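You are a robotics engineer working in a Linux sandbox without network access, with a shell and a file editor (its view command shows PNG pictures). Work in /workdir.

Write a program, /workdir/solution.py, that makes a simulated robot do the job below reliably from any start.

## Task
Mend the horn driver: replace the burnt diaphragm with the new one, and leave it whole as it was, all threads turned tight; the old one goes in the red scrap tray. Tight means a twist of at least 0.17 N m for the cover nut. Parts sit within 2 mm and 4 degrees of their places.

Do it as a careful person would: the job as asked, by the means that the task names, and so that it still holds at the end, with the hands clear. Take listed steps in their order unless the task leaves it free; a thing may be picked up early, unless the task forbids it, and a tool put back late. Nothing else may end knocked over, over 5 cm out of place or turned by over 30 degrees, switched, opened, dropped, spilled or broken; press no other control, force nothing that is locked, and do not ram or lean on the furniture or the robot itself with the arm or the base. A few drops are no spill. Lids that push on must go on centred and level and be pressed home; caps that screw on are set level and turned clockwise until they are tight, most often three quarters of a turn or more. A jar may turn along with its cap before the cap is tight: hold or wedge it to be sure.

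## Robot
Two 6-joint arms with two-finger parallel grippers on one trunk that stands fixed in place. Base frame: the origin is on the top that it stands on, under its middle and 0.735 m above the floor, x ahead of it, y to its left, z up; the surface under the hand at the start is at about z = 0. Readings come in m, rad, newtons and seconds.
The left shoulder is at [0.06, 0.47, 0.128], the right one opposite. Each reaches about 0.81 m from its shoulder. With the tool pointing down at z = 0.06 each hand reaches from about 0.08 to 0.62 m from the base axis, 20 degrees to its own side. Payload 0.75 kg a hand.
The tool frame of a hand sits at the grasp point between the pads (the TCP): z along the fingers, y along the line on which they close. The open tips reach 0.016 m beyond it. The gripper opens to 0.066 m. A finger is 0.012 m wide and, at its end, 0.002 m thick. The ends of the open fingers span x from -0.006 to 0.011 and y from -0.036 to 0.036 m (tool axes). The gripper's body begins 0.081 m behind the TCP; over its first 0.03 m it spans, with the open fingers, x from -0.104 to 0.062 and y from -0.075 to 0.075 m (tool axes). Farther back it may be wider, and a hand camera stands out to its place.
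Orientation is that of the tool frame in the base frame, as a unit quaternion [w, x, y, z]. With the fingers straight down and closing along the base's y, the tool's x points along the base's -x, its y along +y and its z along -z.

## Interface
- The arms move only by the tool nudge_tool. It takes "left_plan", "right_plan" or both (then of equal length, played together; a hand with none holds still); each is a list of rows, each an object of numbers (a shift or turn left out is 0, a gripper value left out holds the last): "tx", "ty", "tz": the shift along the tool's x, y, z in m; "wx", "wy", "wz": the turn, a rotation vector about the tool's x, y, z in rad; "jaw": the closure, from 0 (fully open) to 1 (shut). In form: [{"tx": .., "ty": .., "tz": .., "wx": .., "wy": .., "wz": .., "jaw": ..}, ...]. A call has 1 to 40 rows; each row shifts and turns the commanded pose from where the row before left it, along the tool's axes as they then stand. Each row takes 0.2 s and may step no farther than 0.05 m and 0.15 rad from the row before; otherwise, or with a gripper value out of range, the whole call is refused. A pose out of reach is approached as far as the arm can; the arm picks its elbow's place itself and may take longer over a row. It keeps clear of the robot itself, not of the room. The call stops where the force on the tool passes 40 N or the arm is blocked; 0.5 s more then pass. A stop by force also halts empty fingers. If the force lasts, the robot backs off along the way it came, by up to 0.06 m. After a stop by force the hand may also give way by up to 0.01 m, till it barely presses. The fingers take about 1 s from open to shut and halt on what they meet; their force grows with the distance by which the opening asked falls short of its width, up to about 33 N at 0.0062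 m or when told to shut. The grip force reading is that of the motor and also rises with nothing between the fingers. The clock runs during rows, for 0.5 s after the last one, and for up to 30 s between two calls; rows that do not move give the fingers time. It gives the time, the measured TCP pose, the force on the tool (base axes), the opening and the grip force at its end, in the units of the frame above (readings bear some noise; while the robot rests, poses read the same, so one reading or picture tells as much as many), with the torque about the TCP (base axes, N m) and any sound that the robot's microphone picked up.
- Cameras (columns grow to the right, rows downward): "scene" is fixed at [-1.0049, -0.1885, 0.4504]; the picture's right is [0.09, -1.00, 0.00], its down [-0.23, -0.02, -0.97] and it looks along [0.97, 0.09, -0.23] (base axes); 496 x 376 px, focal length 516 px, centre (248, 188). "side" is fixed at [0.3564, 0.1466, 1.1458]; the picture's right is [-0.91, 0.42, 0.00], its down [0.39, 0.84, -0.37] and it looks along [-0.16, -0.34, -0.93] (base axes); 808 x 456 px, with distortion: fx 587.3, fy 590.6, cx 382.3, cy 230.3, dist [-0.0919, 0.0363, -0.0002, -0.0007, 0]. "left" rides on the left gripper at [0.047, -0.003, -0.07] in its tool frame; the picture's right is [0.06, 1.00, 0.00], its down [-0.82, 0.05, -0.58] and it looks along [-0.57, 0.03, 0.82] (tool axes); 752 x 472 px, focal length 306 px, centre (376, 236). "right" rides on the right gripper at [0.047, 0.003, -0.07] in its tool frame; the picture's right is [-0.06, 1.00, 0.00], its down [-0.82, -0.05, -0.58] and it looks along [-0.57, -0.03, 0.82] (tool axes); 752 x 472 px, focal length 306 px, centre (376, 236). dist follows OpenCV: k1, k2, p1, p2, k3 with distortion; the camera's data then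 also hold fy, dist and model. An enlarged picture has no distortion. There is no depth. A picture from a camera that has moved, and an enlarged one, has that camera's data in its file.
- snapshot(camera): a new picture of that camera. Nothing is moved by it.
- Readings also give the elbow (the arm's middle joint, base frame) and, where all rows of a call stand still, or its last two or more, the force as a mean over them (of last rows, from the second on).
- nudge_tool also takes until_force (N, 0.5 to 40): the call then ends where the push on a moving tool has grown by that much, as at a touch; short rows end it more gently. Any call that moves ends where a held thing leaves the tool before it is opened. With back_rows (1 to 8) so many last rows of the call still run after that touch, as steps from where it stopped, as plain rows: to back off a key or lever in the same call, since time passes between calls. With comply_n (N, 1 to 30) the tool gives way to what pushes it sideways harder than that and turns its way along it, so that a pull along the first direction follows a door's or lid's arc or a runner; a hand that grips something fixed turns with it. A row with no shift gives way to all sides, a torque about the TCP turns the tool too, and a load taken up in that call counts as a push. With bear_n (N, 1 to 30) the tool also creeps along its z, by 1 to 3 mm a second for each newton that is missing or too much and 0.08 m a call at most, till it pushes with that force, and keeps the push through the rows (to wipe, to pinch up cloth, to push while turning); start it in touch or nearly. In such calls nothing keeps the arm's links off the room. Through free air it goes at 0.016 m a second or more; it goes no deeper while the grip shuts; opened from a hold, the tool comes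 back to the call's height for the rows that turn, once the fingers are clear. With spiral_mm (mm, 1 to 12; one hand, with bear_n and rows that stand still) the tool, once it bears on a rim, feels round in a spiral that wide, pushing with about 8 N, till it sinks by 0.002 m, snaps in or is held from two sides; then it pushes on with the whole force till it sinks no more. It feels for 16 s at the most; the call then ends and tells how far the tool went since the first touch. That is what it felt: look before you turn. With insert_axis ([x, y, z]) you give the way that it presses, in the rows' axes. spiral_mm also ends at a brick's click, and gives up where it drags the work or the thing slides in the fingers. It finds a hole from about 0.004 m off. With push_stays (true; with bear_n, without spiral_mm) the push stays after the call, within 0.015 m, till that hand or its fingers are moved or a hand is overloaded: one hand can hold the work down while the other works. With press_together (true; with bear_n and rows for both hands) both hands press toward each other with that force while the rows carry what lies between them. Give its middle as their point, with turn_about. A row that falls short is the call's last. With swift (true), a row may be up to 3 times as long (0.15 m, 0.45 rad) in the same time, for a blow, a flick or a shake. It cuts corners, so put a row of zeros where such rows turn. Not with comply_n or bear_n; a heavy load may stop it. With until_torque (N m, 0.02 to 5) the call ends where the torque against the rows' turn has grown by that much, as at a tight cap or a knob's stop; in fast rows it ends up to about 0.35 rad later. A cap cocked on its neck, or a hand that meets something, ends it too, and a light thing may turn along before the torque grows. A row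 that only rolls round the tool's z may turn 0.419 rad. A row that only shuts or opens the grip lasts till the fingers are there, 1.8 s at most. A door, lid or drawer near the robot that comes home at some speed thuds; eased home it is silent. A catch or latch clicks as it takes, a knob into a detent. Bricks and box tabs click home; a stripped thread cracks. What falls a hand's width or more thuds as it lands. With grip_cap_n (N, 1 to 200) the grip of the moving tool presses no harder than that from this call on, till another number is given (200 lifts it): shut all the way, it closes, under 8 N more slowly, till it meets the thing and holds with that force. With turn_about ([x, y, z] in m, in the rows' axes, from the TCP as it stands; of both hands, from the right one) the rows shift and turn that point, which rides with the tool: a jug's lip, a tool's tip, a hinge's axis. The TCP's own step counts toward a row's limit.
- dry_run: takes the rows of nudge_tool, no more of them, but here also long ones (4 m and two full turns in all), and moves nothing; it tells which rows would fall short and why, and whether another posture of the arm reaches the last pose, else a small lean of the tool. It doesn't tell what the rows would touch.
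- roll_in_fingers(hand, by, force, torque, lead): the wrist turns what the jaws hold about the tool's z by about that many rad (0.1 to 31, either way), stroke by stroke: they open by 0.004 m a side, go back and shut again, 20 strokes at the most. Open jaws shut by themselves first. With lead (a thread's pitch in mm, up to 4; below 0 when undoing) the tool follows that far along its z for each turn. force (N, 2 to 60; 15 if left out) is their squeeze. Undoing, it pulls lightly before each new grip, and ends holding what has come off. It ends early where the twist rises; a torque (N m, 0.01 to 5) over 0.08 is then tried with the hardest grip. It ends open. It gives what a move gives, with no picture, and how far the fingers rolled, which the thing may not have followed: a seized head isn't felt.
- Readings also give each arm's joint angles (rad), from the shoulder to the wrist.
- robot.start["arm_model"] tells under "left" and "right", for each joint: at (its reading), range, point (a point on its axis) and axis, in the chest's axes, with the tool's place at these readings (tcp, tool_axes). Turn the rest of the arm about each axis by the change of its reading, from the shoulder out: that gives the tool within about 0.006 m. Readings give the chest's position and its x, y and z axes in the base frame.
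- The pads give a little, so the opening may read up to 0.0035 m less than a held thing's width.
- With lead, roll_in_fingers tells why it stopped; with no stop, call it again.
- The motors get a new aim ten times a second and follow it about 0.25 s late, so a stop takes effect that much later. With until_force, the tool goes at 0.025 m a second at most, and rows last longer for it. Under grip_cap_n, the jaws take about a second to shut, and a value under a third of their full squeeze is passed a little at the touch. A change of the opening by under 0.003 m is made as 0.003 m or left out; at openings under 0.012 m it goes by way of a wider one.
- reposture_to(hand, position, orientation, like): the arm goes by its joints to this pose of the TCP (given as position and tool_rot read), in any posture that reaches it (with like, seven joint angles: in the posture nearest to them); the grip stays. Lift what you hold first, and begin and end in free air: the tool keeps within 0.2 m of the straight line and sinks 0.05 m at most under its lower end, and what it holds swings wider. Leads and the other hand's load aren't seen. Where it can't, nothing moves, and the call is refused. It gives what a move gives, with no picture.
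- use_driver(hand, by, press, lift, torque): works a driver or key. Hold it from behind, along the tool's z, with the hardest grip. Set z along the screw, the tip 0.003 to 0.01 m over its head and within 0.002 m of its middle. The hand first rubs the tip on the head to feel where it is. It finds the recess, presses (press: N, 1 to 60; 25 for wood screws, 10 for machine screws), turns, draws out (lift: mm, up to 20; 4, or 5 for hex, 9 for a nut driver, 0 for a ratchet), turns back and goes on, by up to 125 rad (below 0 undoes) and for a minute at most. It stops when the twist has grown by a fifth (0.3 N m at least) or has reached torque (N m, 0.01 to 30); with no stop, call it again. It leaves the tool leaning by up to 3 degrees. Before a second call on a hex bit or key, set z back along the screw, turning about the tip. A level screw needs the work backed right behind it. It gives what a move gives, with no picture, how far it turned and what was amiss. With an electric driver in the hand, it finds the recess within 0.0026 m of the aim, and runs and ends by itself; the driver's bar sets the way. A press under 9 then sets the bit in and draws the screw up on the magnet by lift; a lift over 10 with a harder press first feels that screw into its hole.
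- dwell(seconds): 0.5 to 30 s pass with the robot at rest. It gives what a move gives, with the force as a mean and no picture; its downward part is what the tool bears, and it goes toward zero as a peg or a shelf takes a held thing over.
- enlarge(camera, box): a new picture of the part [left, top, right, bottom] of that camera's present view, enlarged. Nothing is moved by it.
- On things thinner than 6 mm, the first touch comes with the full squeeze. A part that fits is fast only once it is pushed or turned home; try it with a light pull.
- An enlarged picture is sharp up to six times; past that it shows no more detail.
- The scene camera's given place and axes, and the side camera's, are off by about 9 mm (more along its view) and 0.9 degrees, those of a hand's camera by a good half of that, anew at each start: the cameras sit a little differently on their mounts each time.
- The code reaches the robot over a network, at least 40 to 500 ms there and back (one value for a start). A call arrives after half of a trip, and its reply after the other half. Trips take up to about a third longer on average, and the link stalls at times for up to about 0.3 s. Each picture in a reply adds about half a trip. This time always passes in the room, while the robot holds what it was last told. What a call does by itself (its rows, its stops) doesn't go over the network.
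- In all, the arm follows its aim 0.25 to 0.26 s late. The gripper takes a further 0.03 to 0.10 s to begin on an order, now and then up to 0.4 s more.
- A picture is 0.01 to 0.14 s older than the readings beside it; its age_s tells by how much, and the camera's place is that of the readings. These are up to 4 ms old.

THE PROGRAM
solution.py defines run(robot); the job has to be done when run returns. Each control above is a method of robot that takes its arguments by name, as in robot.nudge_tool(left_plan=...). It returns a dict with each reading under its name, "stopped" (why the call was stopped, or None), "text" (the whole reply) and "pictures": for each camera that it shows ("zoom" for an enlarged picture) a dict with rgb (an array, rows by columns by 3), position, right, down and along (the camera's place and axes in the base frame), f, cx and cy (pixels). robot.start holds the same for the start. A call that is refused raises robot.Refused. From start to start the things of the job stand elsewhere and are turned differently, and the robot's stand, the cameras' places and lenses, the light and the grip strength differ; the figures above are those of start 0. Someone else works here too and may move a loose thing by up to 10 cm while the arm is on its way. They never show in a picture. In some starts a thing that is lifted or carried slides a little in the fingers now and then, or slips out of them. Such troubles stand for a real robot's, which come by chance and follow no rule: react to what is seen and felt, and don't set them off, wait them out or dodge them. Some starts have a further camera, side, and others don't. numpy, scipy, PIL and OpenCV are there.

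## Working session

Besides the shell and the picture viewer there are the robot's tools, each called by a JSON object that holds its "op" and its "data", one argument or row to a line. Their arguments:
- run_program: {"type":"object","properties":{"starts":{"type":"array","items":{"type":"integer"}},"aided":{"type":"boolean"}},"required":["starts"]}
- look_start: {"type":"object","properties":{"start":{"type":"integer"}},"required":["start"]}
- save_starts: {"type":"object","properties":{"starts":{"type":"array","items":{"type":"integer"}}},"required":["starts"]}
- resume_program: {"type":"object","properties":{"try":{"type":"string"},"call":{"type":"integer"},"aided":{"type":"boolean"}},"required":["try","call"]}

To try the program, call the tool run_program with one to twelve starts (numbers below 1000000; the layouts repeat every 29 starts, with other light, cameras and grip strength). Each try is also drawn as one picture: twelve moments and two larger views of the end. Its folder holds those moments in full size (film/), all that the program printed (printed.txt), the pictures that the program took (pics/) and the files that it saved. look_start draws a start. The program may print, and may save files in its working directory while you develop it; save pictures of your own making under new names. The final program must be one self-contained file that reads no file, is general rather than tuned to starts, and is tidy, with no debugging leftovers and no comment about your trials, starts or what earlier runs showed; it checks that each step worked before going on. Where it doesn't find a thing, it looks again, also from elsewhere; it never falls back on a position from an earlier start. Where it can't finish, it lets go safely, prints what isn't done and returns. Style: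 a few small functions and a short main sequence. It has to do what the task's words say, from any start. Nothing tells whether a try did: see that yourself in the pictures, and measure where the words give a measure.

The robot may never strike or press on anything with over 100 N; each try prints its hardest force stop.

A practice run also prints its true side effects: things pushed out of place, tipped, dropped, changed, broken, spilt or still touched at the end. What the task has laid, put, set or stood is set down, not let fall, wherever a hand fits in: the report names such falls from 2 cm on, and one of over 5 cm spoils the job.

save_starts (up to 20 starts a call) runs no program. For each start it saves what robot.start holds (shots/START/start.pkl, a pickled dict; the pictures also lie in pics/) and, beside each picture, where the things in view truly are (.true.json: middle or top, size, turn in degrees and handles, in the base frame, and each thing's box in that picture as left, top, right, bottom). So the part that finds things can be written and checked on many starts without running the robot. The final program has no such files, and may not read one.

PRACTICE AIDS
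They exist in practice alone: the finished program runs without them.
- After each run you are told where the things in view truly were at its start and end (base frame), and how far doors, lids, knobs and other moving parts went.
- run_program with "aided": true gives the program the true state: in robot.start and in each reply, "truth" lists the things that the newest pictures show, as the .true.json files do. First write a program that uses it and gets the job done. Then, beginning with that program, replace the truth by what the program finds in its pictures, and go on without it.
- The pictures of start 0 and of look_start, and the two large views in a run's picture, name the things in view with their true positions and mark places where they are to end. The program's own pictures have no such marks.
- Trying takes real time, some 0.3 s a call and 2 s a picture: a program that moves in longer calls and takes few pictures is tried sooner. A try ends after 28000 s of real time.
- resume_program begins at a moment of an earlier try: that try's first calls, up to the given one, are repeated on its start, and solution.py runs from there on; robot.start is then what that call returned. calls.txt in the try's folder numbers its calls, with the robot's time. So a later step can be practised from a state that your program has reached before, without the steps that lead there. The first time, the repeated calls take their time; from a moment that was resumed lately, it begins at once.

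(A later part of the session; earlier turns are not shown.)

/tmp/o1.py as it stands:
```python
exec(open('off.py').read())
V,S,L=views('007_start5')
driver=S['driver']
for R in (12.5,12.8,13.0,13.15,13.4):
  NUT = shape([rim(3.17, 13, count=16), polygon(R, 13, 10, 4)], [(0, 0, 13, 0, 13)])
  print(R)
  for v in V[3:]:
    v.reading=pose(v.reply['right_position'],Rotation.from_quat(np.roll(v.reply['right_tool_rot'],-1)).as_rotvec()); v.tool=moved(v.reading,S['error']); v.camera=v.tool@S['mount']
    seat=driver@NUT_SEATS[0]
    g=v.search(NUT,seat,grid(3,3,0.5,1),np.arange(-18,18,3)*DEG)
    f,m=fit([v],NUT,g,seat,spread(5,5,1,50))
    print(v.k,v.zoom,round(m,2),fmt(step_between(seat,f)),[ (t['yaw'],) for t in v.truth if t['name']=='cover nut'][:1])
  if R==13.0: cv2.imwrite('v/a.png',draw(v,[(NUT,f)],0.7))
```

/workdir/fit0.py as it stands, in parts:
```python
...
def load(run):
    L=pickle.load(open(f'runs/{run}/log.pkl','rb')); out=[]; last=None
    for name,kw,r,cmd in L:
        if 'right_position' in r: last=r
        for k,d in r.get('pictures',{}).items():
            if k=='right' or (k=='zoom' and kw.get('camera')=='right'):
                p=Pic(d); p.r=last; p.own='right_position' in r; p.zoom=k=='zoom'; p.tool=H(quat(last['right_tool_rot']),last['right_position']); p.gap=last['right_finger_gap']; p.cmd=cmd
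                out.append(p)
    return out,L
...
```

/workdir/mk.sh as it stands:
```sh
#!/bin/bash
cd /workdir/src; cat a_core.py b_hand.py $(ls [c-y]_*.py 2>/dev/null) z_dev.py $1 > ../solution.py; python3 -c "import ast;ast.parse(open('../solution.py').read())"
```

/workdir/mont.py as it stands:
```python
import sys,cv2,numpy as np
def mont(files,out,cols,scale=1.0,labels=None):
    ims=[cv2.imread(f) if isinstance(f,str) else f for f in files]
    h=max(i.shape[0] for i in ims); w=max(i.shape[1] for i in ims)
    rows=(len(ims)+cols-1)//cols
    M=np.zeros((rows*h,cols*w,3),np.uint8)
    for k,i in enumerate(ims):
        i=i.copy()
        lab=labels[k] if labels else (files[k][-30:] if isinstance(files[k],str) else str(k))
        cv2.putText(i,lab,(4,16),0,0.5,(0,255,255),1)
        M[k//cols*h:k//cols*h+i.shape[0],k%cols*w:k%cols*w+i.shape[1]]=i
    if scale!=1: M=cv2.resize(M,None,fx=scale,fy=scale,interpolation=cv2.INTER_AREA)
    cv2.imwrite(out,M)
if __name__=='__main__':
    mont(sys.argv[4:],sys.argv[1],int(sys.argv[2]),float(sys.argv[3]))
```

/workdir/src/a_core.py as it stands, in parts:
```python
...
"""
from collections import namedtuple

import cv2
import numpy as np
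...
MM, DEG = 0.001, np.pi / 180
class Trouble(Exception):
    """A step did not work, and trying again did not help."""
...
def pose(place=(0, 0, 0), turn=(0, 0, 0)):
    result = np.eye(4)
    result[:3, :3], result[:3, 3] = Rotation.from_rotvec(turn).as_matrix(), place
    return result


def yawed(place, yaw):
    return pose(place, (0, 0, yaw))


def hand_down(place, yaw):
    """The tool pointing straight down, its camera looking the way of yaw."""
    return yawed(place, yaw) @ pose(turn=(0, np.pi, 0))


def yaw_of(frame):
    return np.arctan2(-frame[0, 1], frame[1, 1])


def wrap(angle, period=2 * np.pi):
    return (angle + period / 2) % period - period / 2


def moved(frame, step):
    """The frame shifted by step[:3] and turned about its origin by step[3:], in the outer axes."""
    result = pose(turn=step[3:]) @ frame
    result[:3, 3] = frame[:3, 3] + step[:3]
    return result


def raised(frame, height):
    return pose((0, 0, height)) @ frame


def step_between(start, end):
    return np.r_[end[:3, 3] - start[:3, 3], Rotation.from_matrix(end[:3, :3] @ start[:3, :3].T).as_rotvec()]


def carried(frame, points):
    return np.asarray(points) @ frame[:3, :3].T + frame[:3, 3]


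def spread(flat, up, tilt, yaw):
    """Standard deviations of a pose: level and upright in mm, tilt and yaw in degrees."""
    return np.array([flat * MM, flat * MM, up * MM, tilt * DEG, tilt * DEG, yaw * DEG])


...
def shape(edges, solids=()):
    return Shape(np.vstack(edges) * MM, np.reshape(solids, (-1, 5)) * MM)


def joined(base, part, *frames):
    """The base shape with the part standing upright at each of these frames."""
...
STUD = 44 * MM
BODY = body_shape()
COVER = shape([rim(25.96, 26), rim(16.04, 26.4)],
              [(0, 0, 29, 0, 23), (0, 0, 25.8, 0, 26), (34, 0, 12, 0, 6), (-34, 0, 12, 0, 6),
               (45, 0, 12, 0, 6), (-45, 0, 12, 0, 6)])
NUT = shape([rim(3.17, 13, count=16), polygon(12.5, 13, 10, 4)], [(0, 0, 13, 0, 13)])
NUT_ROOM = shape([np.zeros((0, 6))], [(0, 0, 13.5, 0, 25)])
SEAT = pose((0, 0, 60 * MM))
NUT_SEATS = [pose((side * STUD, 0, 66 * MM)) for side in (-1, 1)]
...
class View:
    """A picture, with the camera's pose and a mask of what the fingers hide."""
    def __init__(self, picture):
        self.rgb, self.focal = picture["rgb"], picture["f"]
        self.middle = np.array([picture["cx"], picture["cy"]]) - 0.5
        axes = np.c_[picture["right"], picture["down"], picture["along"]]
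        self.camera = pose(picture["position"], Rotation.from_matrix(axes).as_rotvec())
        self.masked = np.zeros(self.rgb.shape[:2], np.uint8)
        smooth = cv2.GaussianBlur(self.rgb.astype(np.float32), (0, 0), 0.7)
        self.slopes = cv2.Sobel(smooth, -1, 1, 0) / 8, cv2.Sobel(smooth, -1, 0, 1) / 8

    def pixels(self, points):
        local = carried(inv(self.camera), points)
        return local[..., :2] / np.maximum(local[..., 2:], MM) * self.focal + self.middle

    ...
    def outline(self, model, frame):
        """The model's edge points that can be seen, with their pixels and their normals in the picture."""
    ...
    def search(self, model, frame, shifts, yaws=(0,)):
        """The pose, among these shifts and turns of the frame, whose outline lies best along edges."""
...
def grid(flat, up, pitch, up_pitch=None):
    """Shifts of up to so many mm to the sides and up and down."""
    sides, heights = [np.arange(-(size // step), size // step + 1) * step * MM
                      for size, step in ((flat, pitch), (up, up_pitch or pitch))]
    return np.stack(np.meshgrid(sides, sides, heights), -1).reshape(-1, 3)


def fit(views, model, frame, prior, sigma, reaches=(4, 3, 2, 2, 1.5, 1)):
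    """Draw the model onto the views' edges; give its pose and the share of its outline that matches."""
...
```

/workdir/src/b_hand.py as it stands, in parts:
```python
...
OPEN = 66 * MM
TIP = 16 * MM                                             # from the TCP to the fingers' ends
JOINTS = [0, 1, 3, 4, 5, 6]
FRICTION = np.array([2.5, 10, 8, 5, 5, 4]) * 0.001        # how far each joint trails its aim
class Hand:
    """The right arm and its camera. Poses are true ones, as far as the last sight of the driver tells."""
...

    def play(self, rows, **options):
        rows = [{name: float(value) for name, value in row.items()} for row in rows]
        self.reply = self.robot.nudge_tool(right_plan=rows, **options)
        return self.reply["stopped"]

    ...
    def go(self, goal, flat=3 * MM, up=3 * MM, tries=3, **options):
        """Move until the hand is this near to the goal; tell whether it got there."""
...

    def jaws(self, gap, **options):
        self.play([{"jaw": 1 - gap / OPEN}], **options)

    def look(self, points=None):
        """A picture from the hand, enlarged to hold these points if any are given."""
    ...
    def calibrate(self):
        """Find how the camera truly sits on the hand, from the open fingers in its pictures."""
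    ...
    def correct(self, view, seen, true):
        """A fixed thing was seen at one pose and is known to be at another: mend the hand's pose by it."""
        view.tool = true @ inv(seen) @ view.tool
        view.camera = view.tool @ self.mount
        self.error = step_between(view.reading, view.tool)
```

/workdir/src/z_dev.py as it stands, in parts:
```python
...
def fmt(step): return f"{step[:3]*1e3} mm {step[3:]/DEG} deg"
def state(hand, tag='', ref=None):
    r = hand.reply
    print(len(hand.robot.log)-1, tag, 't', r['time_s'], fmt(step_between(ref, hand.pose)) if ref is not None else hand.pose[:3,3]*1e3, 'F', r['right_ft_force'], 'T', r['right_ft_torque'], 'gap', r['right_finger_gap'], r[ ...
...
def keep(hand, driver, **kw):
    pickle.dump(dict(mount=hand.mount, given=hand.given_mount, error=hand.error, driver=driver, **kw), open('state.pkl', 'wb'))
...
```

View /workdir/v/a.png

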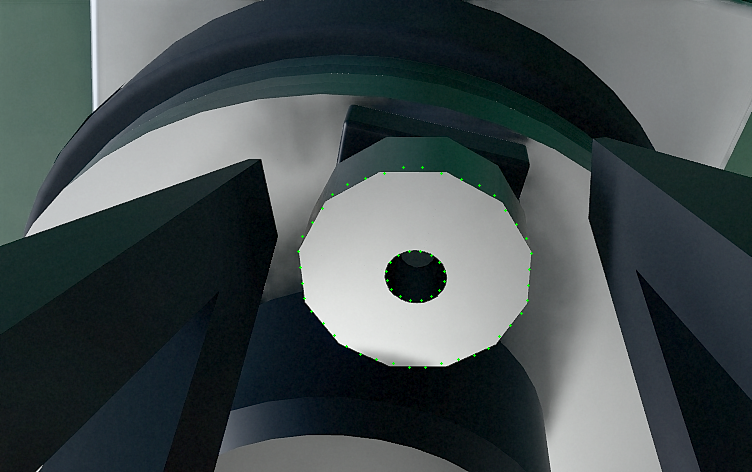

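```bash
cd /workdir && sed -i 's/polygon(R, 13, 10, 4)/polygon(R, 13, 12, 4)/; s/for R in (12.5,12.8,13.0,13.15,13.4)/for R in (12.5,12.7,12.9)/; s/arange(-18,18,3)/arange(-15,15,3)/; s/R==13.0/R==12.7/' /tmp/o1.py && python3 /tmp/o1.py
```

```text
12.5
11 False 1.0 [-0.51 -0.38  1.06] mm [-0.05 -0.2  -0.11] deg [(-45.0,)]
17 False 0.95 [-0.72 -0.44  1.04] mm [-0.06 -0.09  0.14] deg [(-45.0,)]
26 True 0.77 [-0.78 -0.79  1.13] mm [-0.28 -0.21 -7.67] deg [(7.0,)]
31 True 0.76 [-0.72 -0.65  1.09] mm [-0.23 -0.06 10.32] deg [(55.0,)]
36 True 0.8 [-0.63 -0.76  1.24] mm [-0.22  0.03 -4.31] deg [(101.0,)]
40 True 0.78 [-0.74 -0.97  1.02] mm [-0.27 -0.03 -1.43] deg [(133.0,)]
12.7
11 False 1.0 [-0.42 -1.04 -0.39] mm [-0.03 -0.18 -0.11] deg [(-45.0,)]
17 False 0.95 [-0.64 -1.11 -0.05] mm [-0.05 -0.07  0.13] deg [(-45.0,)]
26 True 0.66 [-0.15 -1.09  0.  ] mm [-0.28 -0.21 -7.67] deg [(7.0,)]
31 True 0.69 [-0.07 -0.95 -0.03] mm [-0.22 -0.06 10.32] deg [(55.0,)]
36 True 0.69 [ 0.04 -1.06  0.12] mm [-0.22  0.03 -4.31] deg [(101.0,)]
40 True 0.75 [-0.18 -1.38 -0.09] mm [-0.26 -0.03 -1.43] deg [(133.0,)]
12.9
11 False 1.0 [-0.33 -1.71 -1.85] mm [-0.01 -0.17 -0.12] deg [(-45.0,)]
17 False 0.95 [-0.56 -1.78 -1.16] mm [-0.03 -0.06  0.14] deg [(-45.0,)]
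26 True 0.66 [ 0.49 -1.4  -1.12] mm [-0.28 -0.21 -7.67] deg [(7.0,)]
31 True 0.67 [ 0.58 -1.26 -1.14] mm [-0.22 -0.05 10.32] deg [(55.0,)]
36 True 0.67 [ 0.7  -1.37 -0.99] mm [-0.22  0.03 -4.31] deg [(101.0,)]
40 True 0.75 [ 0.38 -1.8  -1.19] mm [-0.26 -0.02 -1.43] deg [(133.0,)]
```

```bash
cd /workdir && sed -i 's/polygon(12.5, 13, 10, 4)/polygon(12.55, 13, 12, 4)/' src/a_core.py && cat > src/t2.py <<'E'
def fix(hand, driver, model, wide=False):
    view = hand.look()
    guess = view.search(model, driver, grid(24, 10, 1.5, 5), np.arange(-6, 7, 2)*DEG) if wide else view.search(model, driver, grid(3, 2, 0.5, 1))
    seen, match = fit([view], model, guess, driver, spread(30, 30, 10, 10))
    hand.correct(view, seen, driver); print('fix', round(match, 2), fmt(step_between(driver, seen)), ' err', fmt(hand.error))
    return view
def truth(robot, name):
    for n, kw, r in robot.log[::-1]:
        if r.get('truth'): return [(t.get('centre'), t['yaw'], t.get('tilt'), t.get('foot_top_z')) for t in r['truth'] if t['name'] == name]
def main(robot):
    hand = Hand(robot)
    T = {t['name']: t for t in robot.start['truth']}
    driver = yawed(np.array(T['back cover']['centre'])*[1,1,0], -45*DEG)
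    WHOLE = joined(joined(BODY, COVER, SEAT), NUT_ROOM, *NUT_SEATS)
    hand.go(hand_down(carried(driver, (-0.03, -0.12, 0.2)), -45*DEG))
    print(hand.calibrate(), fmt(step_between(hand.given_mount, hand.mount)))
    hand.go(hand_down(carried(driver, (-STUD, 0, 0.19)), -45*DEG))
    fix(hand, driver, WHOLE, True)
    at = lambda z, a=0: hand_down(carried(driver, (-STUD, 0, z+TIP)), (-45+a)*DEG)
    hand.go(at(0.095, -15)); hand.jaws(0.033)
    fix(hand, driver, WHOLE)
    hand.go(at(0.0685, -15), 0.5*MM, 1*MM, 6)
    fix(hand, driver, WHOLE)
    hand.go(at(0.0685, -15), 0.5*MM, 1*MM, 6); state(hand, 'there', at(0.0685, -15))
    keep(hand, driver)
    z = 0.0685; nut = driver @ NUT_SEATS[0]
    for k in range(48):
        t0 = time.time()
        hand.play([dict(jaw=1)] + [dict(wz=-(15 if k == 0 else 20)*DEG)]*3); state(hand, 'turn', at(z, 30))
        hand.jaws(0.033)
        hand.go(at(z, -30), 1*MM, 1.5*MM, 2); state(hand, 'back', at(z, -30))
        if k % 3 == 2:
            view = fix(hand, driver, WHOLE)
            g = view.search(NUT, nut, grid(1, 3, 0.5, 0.5), np.arange(-15, 15, 3)*DEG)
            f, m = fit([view], NUT, g, nut, spread(0.3, 5, 1, 50))
            print('NUT', k, round(m, 2), fmt(step_between(driver @ NUT_SEATS[0], f)), truth(robot, 'cover nut')[:1], time.time()-t0)
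            if m > 0.6: nut[2, 3] = f[2, 3]; z = f[2, 3] + 0.0025
E
./mk.sh t2.py
```

```text
(no output)
```

{"op": "run_program", "data": {
  "starts": [5],
  "aided": true
}}

```text
start 5: the program ran to its end; ended at 336 s after 233 calls; force stops 0; side effects: none; picture: runs/008_start5/film.png
truly, at the start (base frame, m): new diaphragm middle [0.069, -0.08, 0.011], turned 102.0 degrees; back cover middle [0.216, -0.145, 0.073], turned -45.0 degrees; cover nut middle [0.185, -0.114, 0.072], turned -45.0 degrees; cover nut middle [0.247, -0.176, 0.072], turned -45.0 degrees; red scrap tray top [0.364, -0.308, 0.004], turned -45.0 degrees; red scrap tray middle [0.364, -0.308, 0.015], turned -45.0 degrees; leaflet middle [0.424, 0.007, 0.133], turned -47.0 degrees
truly, at the end (base frame, m): new diaphragm middle [0.069, -0.08, 0.011], turned 102.0 degrees; back cover middle [0.216, -0.145, 0.073], turned -45.0 degrees; cover nut middle [0.185, -0.114, 0.078], turned 74.0 degrees; cover nut middle [0.247, -0.176, 0.072], turned -45.0 degrees; red scrap tray top [0.364, -0.308, 0.004], turned -45.0 degrees; leaflet middle [0.424, 0.007, 0.133], turned -47.0 degrees; red scrap tray middle [0.364, -0.308, 0.015], turned -45.0 degrees
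 -0.09] mm [-0.12  0.36 -0.44] deg F [-1.6, -0.3, 3.0] T [0.06, -0.08, 0.0] gap 0.0227 32.6 w 1.463  
206 back t 297.5 [ 2.6   1.62 -0.49] mm [ 0.42  0.22 -0.35] deg F [1.7, 5.0, 0.5] T [-0.01, 0.06, -0.01] gap 0.0327 0.0 w 2.494  
fix 0.97 [-0.25 -0.22  0.48] mm [-0.09 -0.05  0.  ] deg  err [-2.77  3.81  0.7 ] mm [ 1.33  0.22 -2.36] deg
NUT 41 0.96 [0.16 0.22 5.91] mm [-0.69  0.1   1.81] deg [([0.185, -0.114, 0.078], 107.0, 0, [0.072, 0.085])] 10.091347217559814
208 turn t 300.0 [-2.76  1.1  -1.01] mm [ 0.09  0.39 -0.32] deg F [-1.4, -0.4, 1.7] T [0.17, 0.03, -0.06] gap 0.0229 32.7 w 1.461  
211 back t 304.4 [ 2.04  1.3  -0.71] mm [ 0.35  0.26 -0.52] deg F [2.1, 4.1, -0.4] T [0.01, 0.05, -0.04] gap 0.0329 0.1 w 2.501  
212 turn t 306.1 [-0.66  1.   -0.81] mm [ 0.08  0.4  -0.9 ] deg F [-0.4, 2.0, 2.0] T [0.09, -0.01, -0.02] gap 0.0238 33.4 w 1.466  
215 back t 310.4 [ 2.24  1.3  -0.61] mm [ 0.44  0.18 -0.36] deg F [1.1, 3.6, -0.4] T [0.19, -0.04, -0.01] gap 0.0328 0.1 w 2.499  
216 turn t 312.2 [-0.26  0.3  -0.51] mm [ 0.08  0.4  -0.79] deg F [-0.5, 2.2, -1.5] T [0.08, -0.05, -0.04] gap 0.0222 32.8 w 1.463  
219 back t 316.6 [1.34 2.   0.49] mm [ 0.44  0.18 -0.52] deg F [1.2, 5.1, 0.4] T [-0.16, 0.12, 0.02] gap 0.0332 0.0 w 2.503  
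fix 0.98 [-0.16  0.3  -0.29] mm [ 0.05  0.04 -0.  ] deg  err [-2.67  3.59  0.94] mm [ 1.28  0.19 -2.35] deg
NUT 44 0.98 [0.25 0.08 6.23] mm [ -0.2    0.17 -11.02] deg [([0.185, -0.114, 0.078], -86.0, 0, [0.072, 0.085])] 9.748175382614136
221 turn t 318.8 [-2.06  0.88  0.4 ] mm [ 0.03  0.36 -0.9 ] deg F [-1.7, -0.8, 1.9] T [0.14, 0.02, -0.05] gap 0.0223 33.2 w 1.468  
224 back t 323.2 [0.64 2.08 0.1 ] mm [ 0.62  0.26 -0.84] deg F [1.5, 4.4, 1.0] T [0.2, -0.03, 0.02] gap 0.0333 0.0 w 2.506  
225 turn t 324.9 [-2.26  0.48  0.  ] mm [ 0.07  0.59 -0.78] deg F [-0.7, 0.6, -1.7] T [0.23, -0.04, -0.03] gap 0.023 33.2 w 1.464  
228 back t 329.4 [2.84 0.88 0.  ] mm [ 0.46  0.24 -0.68] deg F [-1.4, 0.6, -0.4] T [0.13, 0.01, -0.01] gap 0.033 0.2 w 2.499  
229 turn t 331.1 [-0.96  0.78  0.  ] mm [ 0.02  0.24 -0.67] deg F [-0.6, 0.3, 5.3] T [0.03, -0.06, 0.0] gap 0.0238 33.0 w 1.464  
232 back t 335.6 [ 2.54  0.58 -1.4 ] mm [ 0.08 -0.05 -0.11] deg F [2.9, 6.5, 0.3] T [-0.16, 0.08, -0.03] gap 0.0328 0.1 w 2.499  
fix 0.96 [-0.14  0.09  0.03] mm [ 0.07  0.08 -0.03] deg  err [-2.66  3.6   0.83] mm [ 1.21  0.11 -2.32] deg
NUT 47 0.97 [0.14 0.26 5.91] mm [-0.72  0.01 -0.86] deg [([0.185, -0.114, 0.078], 74.0, 0, [0.072, 0.085])] 6.951528549194336
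```

```bash
cd /workdir; grep NUT runs/008_start5/printed.txt | cut -c1-170; grep -v NUT runs/008_start5/printed.txt | head -32 | cut -c1-170
```

```text
NUT 2 0.9 [0.   0.09 0.49] mm [-0.29 -0.06 -3.06] deg [([0.185, -0.114, 0.073], 102.0, 0, [0.066, 0.079])] 9.410879850387573
NUT 5 0.97 [0.02 0.1  0.94] mm [-0.31 -0.1  11.08] deg [([0.185, -0.114, 0.073], -94.0, 0, [0.067, 0.08])] 8.759641170501709
NUT 8 0.93 [0.01 0.13 1.4 ] mm [ -0.29  -0.16 -11.56] deg [([0.185, -0.114, 0.074], 63.0, 0, [0.067, 0.08])] 9.201593160629272
NUT 11 0.95 [0.04 0.09 1.87] mm [-0.42 -0.1  10.96] deg [([0.185, -0.114, 0.074], -124.0, 0, [0.068, 0.081])] 8.041319608688354
NUT 14 0.92 [0.03 0.12 2.3 ] mm [-0.28 -0.14 -6.89] deg [([0.185, -0.114, 0.075], 38.0, 0, [0.068, 0.081])] 8.322591066360474
NUT 17 0.93 [0.03 0.08 2.8 ] mm [-0.31 -0.11 11.23] deg [([0.185, -0.114, 0.075], -154.0, 0, [0.069, 0.082])] 7.666046142578125
NUT 20 0.95 [0.02 0.1  3.3 ] mm [-0.32 -0.16  8.85] deg [([0.185, -0.114, 0.076], 24.0, 0, [0.069, 0.082])] 6.961171865463257
NUT 23 0.95 [0.02 0.1  3.74] mm [-0.28 -0.16 -3.09] deg [([0.185, -0.114, 0.076], -168.0, 0, [0.07, 0.083])] 8.630552768707275
NUT 26 0.95 [0.04 0.11 4.22] mm [-0.3  -0.19 -9.61] deg [([0.185, -0.114, 0.077], 5.0, 0, [0.07, 0.083])] 7.5822672843933105
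NUT 29 0.95 [0.01 0.09 4.69] mm [-0.35 -0.16  7.69] deg [([0.185, -0.114, 0.077], 173.0, 0, [0.071, 0.084])] 8.404354572296143
NUT 32 0.97 [0.02 0.09 5.16] mm [-0.32 -0.16 -5.12] deg [([0.185, -0.114, 0.078], -20.0, 0, [0.071, 0.084])] 7.164711952209473
NUT 35 0.97 [0.03 0.09 5.57] mm [-0.33 -0.1  12.03] deg [([0.185, -0.114, 0.078], 147.0, 0, [0.072, 0.085])] 8.050031900405884
NUT 38 1.0 [0.02 0.1  6.09] mm [-0.32 -0.15 -3.71] deg [([0.185, -0.114, 0.078], -49.0, 0, [0.072, 0.085])] 9.135408401489258
NUT 41 0.96 [0.16 0.22 5.91] mm [-0.69  0.1   1.81] deg [([0.185, -0.114, 0.078], 107.0, 0, [0.072, 0.085])] 10.091347217559814
NUT 44 0.98 [0.25 0.08 6.23] mm [ -0.2    0.17 -11.02] deg [([0.185, -0.114, 0.078], -86.0, 0, [0.072, 0.085])] 9.748175382614136
NUT 47 0.97 [0.14 0.26 5.91] mm [-0.72  0.01 -0.86] deg [([0.185, -0.114, 0.078], 74.0, 0, [0.072, 0.085])] 6.951528549194336
True [-3.98  2.88  5.73] mm [0.45 0.21 0.37] deg
fix 0.92 [ 5.97 -6.82 -0.12] mm [-1.52 -0.55  2.29] deg  err [-2.72  3.24  1.42] mm [ 1.52  0.55 -2.29] deg
fix 0.95 [-0.25 -0.34  0.19] mm [ 0.06  0.3  -0.02] deg  err [-3.05  3.67  1.04] mm [ 1.47  0.25 -2.27] deg
fix 0.95 [0.13 0.37 0.12] mm [ 0.14 -0.09  0.07] deg  err [-3.02  3.55  0.9 ] mm [ 1.32  0.33 -2.34] deg
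25 there t 30.1 [-0.    0.44  0.1 ] mm [ 0.07 -0.    0.01] deg F [-1.2, -2.5, 0.2] T [0.08, 0.03, -0.04] gap 0.033 0.0 w 2.239  
26 turn t 31.9 [-0.5   0.24  0.2 ] mm [-0.   -0.07 -0.2 ] deg F [0.2, 0.5, 4.4] T [-0.03, -0.04, 0.0] gap 0.0227 33.1 w 1.463  
29 back t 36.4 [0.8  0.04 0.3 ] mm [ 0.06  0.   -0.1 ] deg F [0.0, 0.1, 0.5] T [-0.16, 0.11, -0.03] gap 0.0327 0.1 w 2.503  
30 turn t 38.1 [-0.9   0.14  0.2 ] mm [-0.1   0.07 -0.78] deg F [-2.4, -4.8, 4.5] T [0.15, 0.06, -0.01] gap 0.0222 34.0 w 1.473  
33 back t 42.9 [1.7  0.24 0.4 ] mm [-0.03  0.07 -0.1 ] deg F [1.3, 3.4, 0.6] T [-0.19, 0.1, 0.0] gap 0.0332 0.0 w 2.501  
34 turn t 44.6 [-2.2   0.34  0.3 ] mm [-0.12 -0.05 -0.56] deg F [-1.7, 1.2, 2.2] T [0.02, 0.04, -0.05] gap 0.0223 33.4 w 1.473  
37 back t 49.0 [1.4  1.14 0.8 ] mm [ 0.33  0.53 -0.51] deg F [0.6, 0.3, -0.1] T [0.05, 0.01, -0.01] gap 0.0333 0.1 w 2.501  
fix 0.98 [-0.93 -0.02 -0.37] mm [ 0.06  0.32 -0.07] deg  err [-2.61  3.62  1.08] mm [ 1.27  0.01 -2.27] deg
39 turn t 51.2 [-2.89  0.71  0.89] mm [-0.34  0.12 -0.36] deg F [-3.1, -3.2, 1.7] T [0.18, -0.16, -0.02] gap 0.0223 33.4 w 1.466  
42 back t 55.6 [2.51 2.31 0.59] mm [ 0.66  0.34 -0.84] deg F [0.8, 2.8, 0.2] T [0.19, -0.05, 0.0] gap 0.0333 0.0 w 2.501  
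43 turn t 57.4 [-2.29  0.71  0.19] mm [-0.04  0.54 -0.82] deg F [-1.1, -1.2, 6.7] T [-0.1, -0.05, -0.03] gap 0.0234 33.4 w 1.466  
46 back t 61.9 [ 3.01  0.11 -1.11] mm [ 0.03  0.1  -0.43] deg F [0.0, 0.7, -0.2] T [0.1, 0.01, 0.01] gap 0.0334 0.2 w 2.499  
47 turn t 63.6 [-0.59  0.41 -1.01] mm [-0.09  0.21 -1.05] deg F [-0.5, -0.9, 0.9] T [0.11, -0.11, -0.02] gap 0.023 33.3 w 1.47  
50 back t 67.9 [ 2.21  1.61 -0.91] mm [ 0.36  0.14 -0.85] deg F [2.1, 4.6, 0.6] T [0.14, 0.01, -0.02] gap 0.033 0.0 w 2.506  
fix 0.98 [0.44 0.11 0.33] mm [-0.06 -0.15  0.19] deg  err [-2.71  3.52  0.85] mm [ 1.32  0.17 -2.46] deg
52 turn t 70.2 [-0.9   0.31 -1.59] mm [-0.02  0.48 -1.48] deg F [-1.6, -1.0, 1.0] T [0.05, -0.06, -0.05] gap 0.0222 32.5 w 1.473  
55 back t 74.5 [ 3.1   1.51 -0.29] mm [ 0.5   0.22 -0.62] deg F [0.2, 0.8, -1.8] T [0.17, -0.03, -0.03] gap 0.0332 0.1 w 2.498  
56 turn t 76.7 [-2.9   0.61  0.11] mm [-0.11  0.6  -1.  ] deg F [-2.5, -3.6, 4.0] T [0.06, 0.09, -0.12] gap 0.0223 32.8 w 1.468  
59 back t 81.0 [ 1.7   3.31 -0.29] mm [ 0.52  0.05 -0.21] deg F [1.0, 1.3, -0.8] T [0.18, -0.03, -0.06] gap 0.0333 0.0 w 2.499  
60 turn t 82.7 [-4.7   1.31 -0.29] mm [-0.32  0.75 -1.  ] deg F [-2.8, -1.2, 4.9] T [0.01, 0.0, -0.1] gap 0.0221 33.1 w 1.473  
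63 back t 87.1 [ 1.5   3.31 -0.99] mm [ 0.43  0.13 -0.62] deg F [1.1, 3.7, 0.0] T [-0.04, 0.06, 0.01] gap 0.0331 0.0 w 2.505  
fix 0.96 [ 0.04 -0.24 -0.04] mm [ 0.01 -0.02 -0.1 ] deg  err [-2.8   3.71  0.89] mm [ 1.32  0.18 -2.35] deg
65 turn t 89.4 [-3.49  1.3  -1.31] mm [-0.35  0.65 -0.9 ] deg F [-2.5, -2.3, 5.3] T [-0.08, 0.01, -0.07] gap 0.0231 33.3 w 1.473  
68 back t 93.8 [ 2.51  2.5  -1.11] mm [ 0.3  -0.19 -0.68] deg F [0.4, 4.8, -1.4] T [0.19, -0.02, -0.01] gap 0.0331 0.1 w 2.51  
69 turn t 95.5 [-1.59  0.9  -1.01] mm [-0.22 -0.07 -0.68] deg F [0.6, 5.1, -0.2] T [-0.28, 0.04, -0.02] gap 0.0224 32.4 w 1.471  
72 back t 99.9 [2.71 2.   0.39] mm [ 0.51  0.07 -0.36] deg F [1.0, 1.6, -0.8] T [0.1, -0.01, -0.03] gap 0.0334 0.1 w 2.496  
73 turn t 101.8 [-1.99  0.5   0.49] mm [-0.06  0.25 -0.34] deg F [-1.3, -1.0, 3.4] T [-0.14, -0.02, -0.02] gap 0.0223 33.0 w 1.461  
76 back t 106.1 [2.21 1.2  0.79] mm [ 0.42  0.15 -0.68] deg F [-0.5, -1.6, 0.3] T [0.16, 0.0, 0.01] gap 0.0333 0.1 w 2.501  
```

```bash
cd /workdir && python3 - <<'E'
s=open('src/a_core.py').read()
s=s.replace("from collections import namedtuple\n","from collections import namedtuple\nfrom functools import cached_property\n")
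s=s.replace('''        smooth = cv2.GaussianBlur(self.rgb.astype(np.float32), (0, 0), 0.7)
        self.slopes = cv2.Sobel(smooth, -1, 1, 0) / 8, cv2.Sobel(smooth, -1, 0, 1) / 8
''','''
    @cached_property
    def slopes(self):
        smooth = cv2.GaussianBlur(self.rgb.astype(np.float32), (0, 0), 0.7)
        return cv2.Sobel(smooth, -1, 1, 0) / 8, cv2.Sobel(smooth, -1, 0, 1) / 8
''')
open('src/a_core.py','w').write(s)
s=open('src/b_hand.py').read()
a=s.index("    def play("); b=s.index("    def go(")
s=s[:a]+'''    def play(self, rows, touching=False, **options):
        """Play rows of the tool's steps and keep count of the joints' lag; give the reason of a stop."""
        before = aim = self.reading
        for row in rows:
            step = [row.get(name, 0) for name in AXES]
            aim = aim @ pose(step[:3], step[3:])
        plan = [{name: float(value) for name, value in row.items()} for row in rows]
        self.reply = self.robot.nudge_tool(right_plan=plan, **options)
        self.lag = self.lag + np.linalg.solve(self.jacobian(), step_between(self.reading, aim))
        if not touching:
            self.lag = self.lag.clip(-FRICTION, FRICTION)
        if self.reply["stopped"]:
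            self.lag = np.zeros(6)
        return self.reply["stopped"]

    def shift(self, step, pace=25 * MM, **options):
        """Shift and turn the aim by this step in the base's axes."""
        count = int(np.clip(np.ceil(max(norm(step[:3]) / pace, norm(step[3:]) / 0.14)), 1, 40))
        rows = []
        for k in range(count):
            axes = moved(self.reading, np.multiply(step, k / count))[:3, :3]
            rows.append(dict(zip(AXES, np.r_[step[:3] @ axes, step[3:] @ axes] / count)))
        return self.play(rows, **options)

    def toward(self, goal, **options):
        """One move to the goal, leading each joint by its friction."""
        jacobian, step = self.jacobian(), step_between(self.pose, goal)
        lead = 0.7 * FRICTION * np.tanh(np.linalg.solve(jacobian, step) / 0.0015)
        return self.shift(step + jacobian @ (lead - self.lag), **options)

'''+s[b:]
s=s.replace("before = aim = self.reading","aim = self.reading")
s=s.replace('JOINTS = [0','AXES = ("tx", "ty", "tz", "wx", "wy", "wz")\nJOINTS = [0')
s=s.replace('''    def jaws(''','''    def travel(self, goal, height):
        """Rise to this height, cross to above the goal, turning the way that the wrist allows, and sink to it."""
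        here = self.pose
        if here[2, 3] < height - 5 * MM:
            self.go(raised(here, height - here[2, 3]), tries=1)
        swing = self.azimuth(goal) - self.azimuth(here)
        turn = self.wrist + swing - wrap(self.wrist + swing - (yaw_of(goal) - yaw_of(here)))
        if self.shift(np.r_[(goal - here)[:2, 3], max(height, goal[2, 3]) - self.pose[2, 3], 0, 0, turn]):
            raise Trouble("the hand met something on its way")
        if goal[2, 3] < height - 10 * MM:
            self.go(raised(goal, height - goal[2, 3]), tries=1)
        self.go(goal)

    def azimuth(self, frame):
        x, y = frame[:2, 3] - self.robot.start["arm_model"]["right"]["point"][0][:2]
        return np.arctan2(y, x)

    def jaws(''')
open('src/b_hand.py','w').write(s)
E
cat > src/z_dev.py <<'E'


# ---- development only
import pickle, time
np.set_printoptions(precision=2, suppress=True, linewidth=170)
RESUME = None
class Spy:
    def __init__(s, robot):
        s.robot, s.start, s.Refused, s.log, s.base, s.views = robot, robot.start, robot.Refused, [('start', {}, robot.start)], 0, []
    def __getattr__(s, name):
        def call(**kw):
            r = getattr(s.robot, name)(**kw); s.log.append((name, kw, r)); return r
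        return call
    @property
    def n(s): return s.base + len(s.log) - 1
    def save(s):
        pickle.dump([(a, b, {k: v for k, v in r.items() if k != 'pictures'}) for a, b, r in s.log], open('log.pkl', 'wb'))
        out = []
        for v in s.views:
            d = {k: x for k, x in v.__dict__.items() if k not in ('slopes', 'rgb', 'masked')}
            d['png'] = cv2.imencode('.png', v.rgb)[1]; d['mask'] = cv2.imencode('.png', v.masked)[1]; out.append(d)
        pickle.dump(out, open('views.pkl', 'wb'))
_look = Hand.look
def _spy_look(self, *a, **k):
    v = _look(self, *a, **k); r = self.robot
    v.k, v.truth, v.gap, v.mount, v.camera0 = r.n, r.log[-1][2].get('truth'), self.gap, self.mount, v.camera; r.views.append(v); return v
Hand.look = _spy_look
def fmt(step): return f"{step[:3]*1e3} mm {step[3:]/DEG} deg"
def state(hand, tag='', ref=None):
    r = hand.reply
    print(hand.robot.n, tag, 't', r['time_s'], fmt(step_between(ref, hand.pose)) if ref is not None else hand.pose[:3,3]*1e3, 'F', r['right_ft_force'], 'T', r['right_ft_torque'], 'gap', r['right_finger_gap'], r['right_finger_force'], 'w', hand.wrist, r['stopped'] or '', extra(r))
def extra(r): return [l for l in r['text'].split('\n') if not l.startswith(('left', 'right', 'chest', 'time_s'))] or ''
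def truth(robot, name):
    for n, kw, r in robot.log[::-1]:
        if r.get('truth'): return [(t.get('centre'), t['yaw'], t.get('tilt'), t.get('foot_top_z')) for t in r['truth'] if t['name'] == name]
def keep(hand, tag, **kw):
    print('CHECKPOINT', tag, hand.robot.n)
    pickle.dump(dict(hand={k: v for k, v in hand.__dict__.items() if k != 'robot'}, start=hand.robot.start, n=hand.robot.n, **kw), open(f'ck_{tag}.pkl', 'wb'))
def restore(robot, run, tag):
    s = pickle.load(open(f'/workdir/runs/{run}/ck_{tag}.pkl', 'rb'))
    robot.start, robot.base = s['start'], s['n']
    hand = Hand(robot); hand.__dict__.update(s['hand']); return hand, s
def run(robot):
    spy = Spy(robot)
    try: main(spy)
    finally: spy.save()
E
cat > off.py <<'E'
import sys,pickle,glob
src=''.join(open(f).read() for f in ['src/a_core.py','src/b_hand.py']+sorted(glob.glob('src/[c-y]_*.py'))+['src/z_dev.py'])
exec(src)
from mont import mont
def views(run):
    out={}
    for d in pickle.load(open(f'runs/{run}/views.pkl','rb')):
        v=View.__new__(View); v.__dict__.update(d); v.rgb=cv2.imdecode(d['png'],1); v.masked=cv2.imdecode(d['mask'],0); out[v.k]=v
    return out
def log(run): return pickle.load(open(f'runs/{run}/log.pkl','rb'))
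def ck(run,tag): return pickle.load(open(f'runs/{run}/ck_{tag}.pkl','rb'))
def draw(v,items=(),gamma=1,scale=1):
    im=(255*(v.rgb[...,::-1]/255.)**gamma).astype(np.uint8)
    if scale!=1: im=cv2.resize(im,None,fx=scale,fy=scale,interpolation=cv2.INTER_CUBIC)
    for k,it in enumerate(items):
        u=v.outline(*it)[1] if isinstance(it,tuple) else v.pixels(it)
        for a in np.round((u+.5)*scale-.5).astype(int): cv2.circle(im,tuple(map(int,a)),1,[(0,255,0),(0,0,255),(255,255,0),(255,0,255),(0,255,255)][k%5],-1)
    cv2.putText(im,str(v.k),(5,20),0,.7,(0,255,255),2)
    return im
def sheet(ims,cols=2,scale=1,name='v/a.png'):
    ims=[cv2.resize(i,None,fx=scale,fy=scale,interpolation=cv2.INTER_AREA) for i in ims]
    h=max(i.shape[0] for i in ims); w=max(i.shape[1] for i in ims); o=np.zeros((h*-(-len(ims)//cols),w*cols,3),np.uint8)
    for k,i in enumerate(ims): o[k//cols*h:k//cols*h+i.shape[0],k%cols*w:k%cols*w+i.shape[1]]=i
    cv2.imwrite(name,o)
E
cat > src/t3.py <<'E'
def fix(hand, driver, model, wide=False):
    view = hand.look()
    guess = view.search(model, driver, grid(24, 10, 1.5, 5), np.arange(-6, 7, 2)*DEG) if wide else view.search(model, driver, grid(4, 2, 0.5, 1))
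    seen, match = fit([view], model, guess, driver, spread(30, 30, 10, 10))
    if match > 0.6: hand.correct(view, seen, driver)
    print(view.k, 'fix', round(match, 2), fmt(step_between(driver, seen)), ' err', fmt(hand.error))
    return view
def main(robot):
    hand = Hand(robot)
    T = {t['name']: t for t in robot.start['truth']}
    driver = yawed(np.array(T['back cover']['centre'])*[1,1,0], -45*DEG)
    WHOLE = joined(joined(BODY, COVER, SEAT), NUT_ROOM, *NUT_SEATS)
    hand.go(hand_down(carried(driver, (-0.03, -0.12, 0.2)), -45*DEG))
    print(hand.calibrate(), fmt(step_between(hand.given_mount, hand.mount)))
    for side in (0, 1):
        seat = driver @ NUT_SEATS[side]; yaw = (-45, 135)[side]
        at = lambda z, a=0: hand_down(np.r_[seat[:2, 3], z+TIP], (yaw+a)*DEG)
        hand.travel(at(0.17), 0.18); fix(hand, driver, WHOLE, True)
        hand.go(at(0.095, -30)); hand.jaws(0.033)
        fix(hand, driver, WHOLE)
        z = 0.0685; nut = seat.copy(); last = -1
        hand.go(at(z, -30), 0.7*MM, 1*MM, 5); state(hand, 'there', at(z, -30))
        for k in range(12):
            t0 = time.time()
            stroke = [dict(jaw=1)] + [dict(wz=-20*DEG, tz=-0.05*MM)]*3 + [dict(jaw=0.5)] + [dict(wz=20*DEG)]*3
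            hand.play(stroke*5); state(hand, 'batch', at(z, -30))
            view = fix(hand, driver, WHOLE)
            g = view.search(NUT, nut, grid(1, 3, 0.5, 0.5), np.arange(-15, 15, 3)*DEG)
            f, m = fit([view], NUT, g, nut, spread(0.3, 5, 1, 50))
            print('NUT', k, round(m, 2), fmt(step_between(seat, f)), round(time.time()-t0, 1))
            if m > 0.6: nut[2, 3] = f[2, 3]; z = f[2, 3] + 0.0025
            if nut[2, 3] < last + 0.3*MM: break
            last = nut[2, 3]
            miss = step_between(hand.pose, at(z, -30))
            if norm(miss[:2]) > 2*MM or abs(miss[2]) > 1.5*MM: hand.go(at(z, -30), 1*MM, 1*MM, 3); state(hand, 'recentred', at(z, -30))
        keep(hand, f'loose{side}', driver=driver)
        hand.go(at(z+0.001, 0), 0.7*MM, 1*MM, 4); hand.jaws(0); state(hand, 'grip', at(z+0.001))
        hand.look()
        hand.shift(np.r_[0, 0, 0.02, 0, 0, 0], pace=4*MM); state(hand, 'lift', at(z))
        view = fix(hand, driver, WHOLE)
        guess = yawed(carried(hand.pose, (0, 0, TIP+0.0035)), 0)
        f, m = fit([view], NUT, view.search(NUT, guess, grid(4, 4, 0.5, 1), np.arange(-15, 15, 3)*DEG), guess, spread(5, 5, 3, 50))
        held = inv(hand.pose) @ f; print('held', round(m, 2), held[:3, 3]*1e3, held[:3, 2])
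        park = carried(driver, ((-0.05, -0.2), (0.0, -0.2))[side] + (0,))
        goal = hand_down(np.r_[park[:2], held[2, 3]], yaw*DEG)
        hand.travel(raised(goal, 0.015), 0.125); hand.look()
        hand.toward(raised(goal, -0.003), pace=4*MM, touching=True); state(hand, 'down', goal)
        hand.jaws(0.04); hand.go(raised(goal, 0.05)); hand.look(); print(truth(robot, 'cover nut'), park)
        keep(hand, f'parked{side}', driver=driver)
    BARE = joined(BODY, COVER, SEAT)
    at = lambda z, a=0, x=0, y=0: hand_down(carried(driver, (x, y, z+TIP)), (-45+a)*DEG)
    hand.jaws(OPEN)
    hand.travel(at(0.12, 180), 0.14); fix(hand, driver, BARE, True)
    for a in (135, 90, 45, 0):
        hand.go(at(0.11, a)); v = fix(hand, driver, BARE); hand.look(carried(driver, [(x, y, 0.07) for x in (-.058, .058) for y in (-.035, .035)]))
    hand.go(at(0.070), 0.7*MM, 1*MM, 4); fix(hand, driver, BARE)
    keep(hand, 'cover', driver=driver)
    hand.jaws(0); state(hand, 'grip', at(0.070)); hand.look()
    hand.shift(np.r_[0, 0, 0.03, 0, 0, 0], pace=3*MM); state(hand, 'lift', at(0.070)); hand.look()
    goal = at(0.010, 0, 0.0, -0.14)
    hand.travel(raised(goal, 0.015), 0.125); hand.look()
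    hand.toward(raised(goal, -0.003), pace=4*MM, touching=True); state(hand, 'down', goal)
    hand.jaws(OPEN); hand.go(raised(goal, 0.06)); hand.look(); print(truth(robot, 'back cover'))
    hand.travel(at(0.11), 0.13)
    for a in (0, 45, 90, 135, 180):
        hand.go(at(0.10, a)); v = fix(hand, driver, BODY); hand.look(carried(driver, [(x, y, 0.07) for x in (-.05, .05) for y in (-.03, .03)]))
    print(robot.log[-1][2].get('truth'))
    keep(hand, 'open', driver=driver)
E
./mk.sh t3.py
```

```text
(no output)
```

{"op": "run_program", "data": {
  "starts": [5],
  "aided": true
}}

```text
start 5: the program ran to its end; ended at 430 s after 177 calls; force stops 0; side effects: none; picture: runs/009_start5/film.png
truly, at the start (base frame, m): new diaphragm middle [0.069, -0.08, 0.011], turned 102.0 degrees; back cover middle [0.216, -0.145, 0.073], turned -45.0 degrees; cover nut middle [0.185, -0.114, 0.072], turned -45.0 degrees; cover nut middle [0.247, -0.176, 0.072], turned -45.0 degrees; red scrap tray top [0.364, -0.308, 0.004], turned -45.0 degrees; red scrap tray middle [0.364, -0.308, 0.015], turned -45.0 degrees; leaflet middle [0.424, 0.007, 0.133], turned -47.0 degrees
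truly, at the end (base frame, m): new diaphragm middle [0.069, -0.08, 0.011], turned 102.0 degrees; back cover middle [0.116, -0.244, 0.013], turned -46.0 degrees; cover nut middle [0.037, -0.252, 0.007], turned -52.0 degrees; cover nut middle [0.071, -0.284, 0.007], turned 79.0 degrees; burnt diaphragm middle [0.216, -0.145, 0.064], turned -45.0 degrees; red scrap tray top [0.364, -0.308, 0.004], turned -45.0 degrees; red scrap tray middle [0.364, -0.308, 0.015], turned -45.0 degrees; leaflet middle [0.424, 0.007, 0.133], turned -47.0 degrees
0.94] mm [ 1.37  0.52 -2.26] deg
135 fix 0.93 [ 0.52 -0.03 -0.04] mm [-0.16 -0.05 -0.21] deg  err [-2.62  3.2   0.98] mm [ 1.53  0.57 -2.06] deg
139 fix 0.99 [-0.54 -0.55  0.03] mm [-0.12  0.24  0.41] deg  err [-2.6   3.47  0.95] mm [ 1.65  0.33 -2.46] deg
143 fix 0.93 [ 0.03 -0.14  0.37] mm [0.1  0.04 0.04] deg  err [-2.69  3.76  0.58] mm [ 1.56  0.28 -2.5 ] deg
CHECKPOINT cover 143
144 grip t 397.3 [ 0.01  0.76 -0.62] mm [ 0.19 -0.03  0.41] deg F [-0.1, 0.6, 6.7] T [-0.11, 0.02, -0.03] gap 0.057 33.1 w 1.862  
146 lift t 400.3 [-0.69 -1.94 17.08] mm [-1.18  0.83  0.42] deg F [-0.5, -0.4, -5.1] T [0.23, -0.05, -0.01] gap 0.057 33.0 w 1.857  
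153 down t 408.0 [ 0.31 -0.15 -1.32] mm [ 0.67 -0.36  0.19] deg F [-2.1, -5.0, 22.6] T [-0.32, 0.08, 0.04] gap 0.0571 32.4 w 2.07  
[([0.116, -0.244, 0.013], -46.0, 0, [0.0, 0.026])]
162 fix 0.95 [0.01 0.52 0.57] mm [ 0.13  0.02 -0.18] deg  err [-2.74  3.5   0.01] mm [ 1.43  0.27 -2.32] deg
165 fix 0.96 [ 0.48 -0.08 -0.75] mm [-0.12 -0.11 -0.15] deg  err [-2.98  3.34  0.76] mm [ 1.55  0.39 -2.17] deg
169 fix 0.93 [ 0.17  0.18 -0.49] mm [ 0.12 -0.19  0.19] deg  err [-2.77  3.4   1.26] mm [ 1.42  0.57 -2.36] deg
173 fix 0.97 [-0.11  1.02  0.12] mm [ 0.31 -0.08  0.26] deg  err [-2.5   3.03  1.15] mm [ 1.11  0.64 -2.62] deg
176 fix 0.96 [-0.35 -0.17  0.25] mm [-0.16  0.02 -0.38] deg  err [-2.19  2.89  0.9 ] mm [ 1.27  0.63 -2.25] deg
[{'name': 'new diaphragm', 'centre': [0.069, -0.08, 0.011], 'size': [0.05, 0.05, 0.022], 'yaw': 102.0, 'tilt': 0, 'foot_top_z': [0.0, 0.023]}, {'name': 'back cover', 'centre': [0.116, -0.244, 0.013], 'size': [0.108, 0.058, 0.026], 'yaw': -46.0, 'tilt': 0, 'foot_top_z': [0.0, 0.026]}, {'name': 'cover nut', 'centre': [0.037, -0.252, 0.007], 'size': [0.025, 0.025, 0.013], 'yaw': -52.0, 'tilt': 0, 'foot_top_z': [0.0, 0.013]}, {'name': 'cover nut', 'centre': [0.071, -0.284, 0.007], 'size': [0.025, 0.025, 0.013], 'yaw': 79.0, 'tilt': 0, 'foot_top_z': [0.0, 0.013]}, {'name': 'burnt diaphragm', 'centre': [0.216, -0.145, 0.064], 'size': [0.05, 0.05, 0.022], 'yaw': -45.0, 'tilt': 0, 'foot_top_z': [0.053, 0.076]}, {'name': 'red scrap tray', 'top': [0.364, -0.308, 0.004], 'size': [0.128, 0.108], 'yaw': -45.0}, {'name': 'red scrap tray', 'centre': [0.364, -0.308, 0.015], 'size': [0.14, 0.12, 0.03], 'yaw': -45.0, 'tilt': 0, 'foot_top_z': [0.0, 0.03]}, {'name': 'leaflet', 'centre': [0.424, 0.007, 0.133], 'size': [0.42, 0.193, 0.265], 'yaw': -47.0, 'tilt': 0, 'foot_top_z':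 [0.0, 0.265]}]
CHECKPOINT open 177
```

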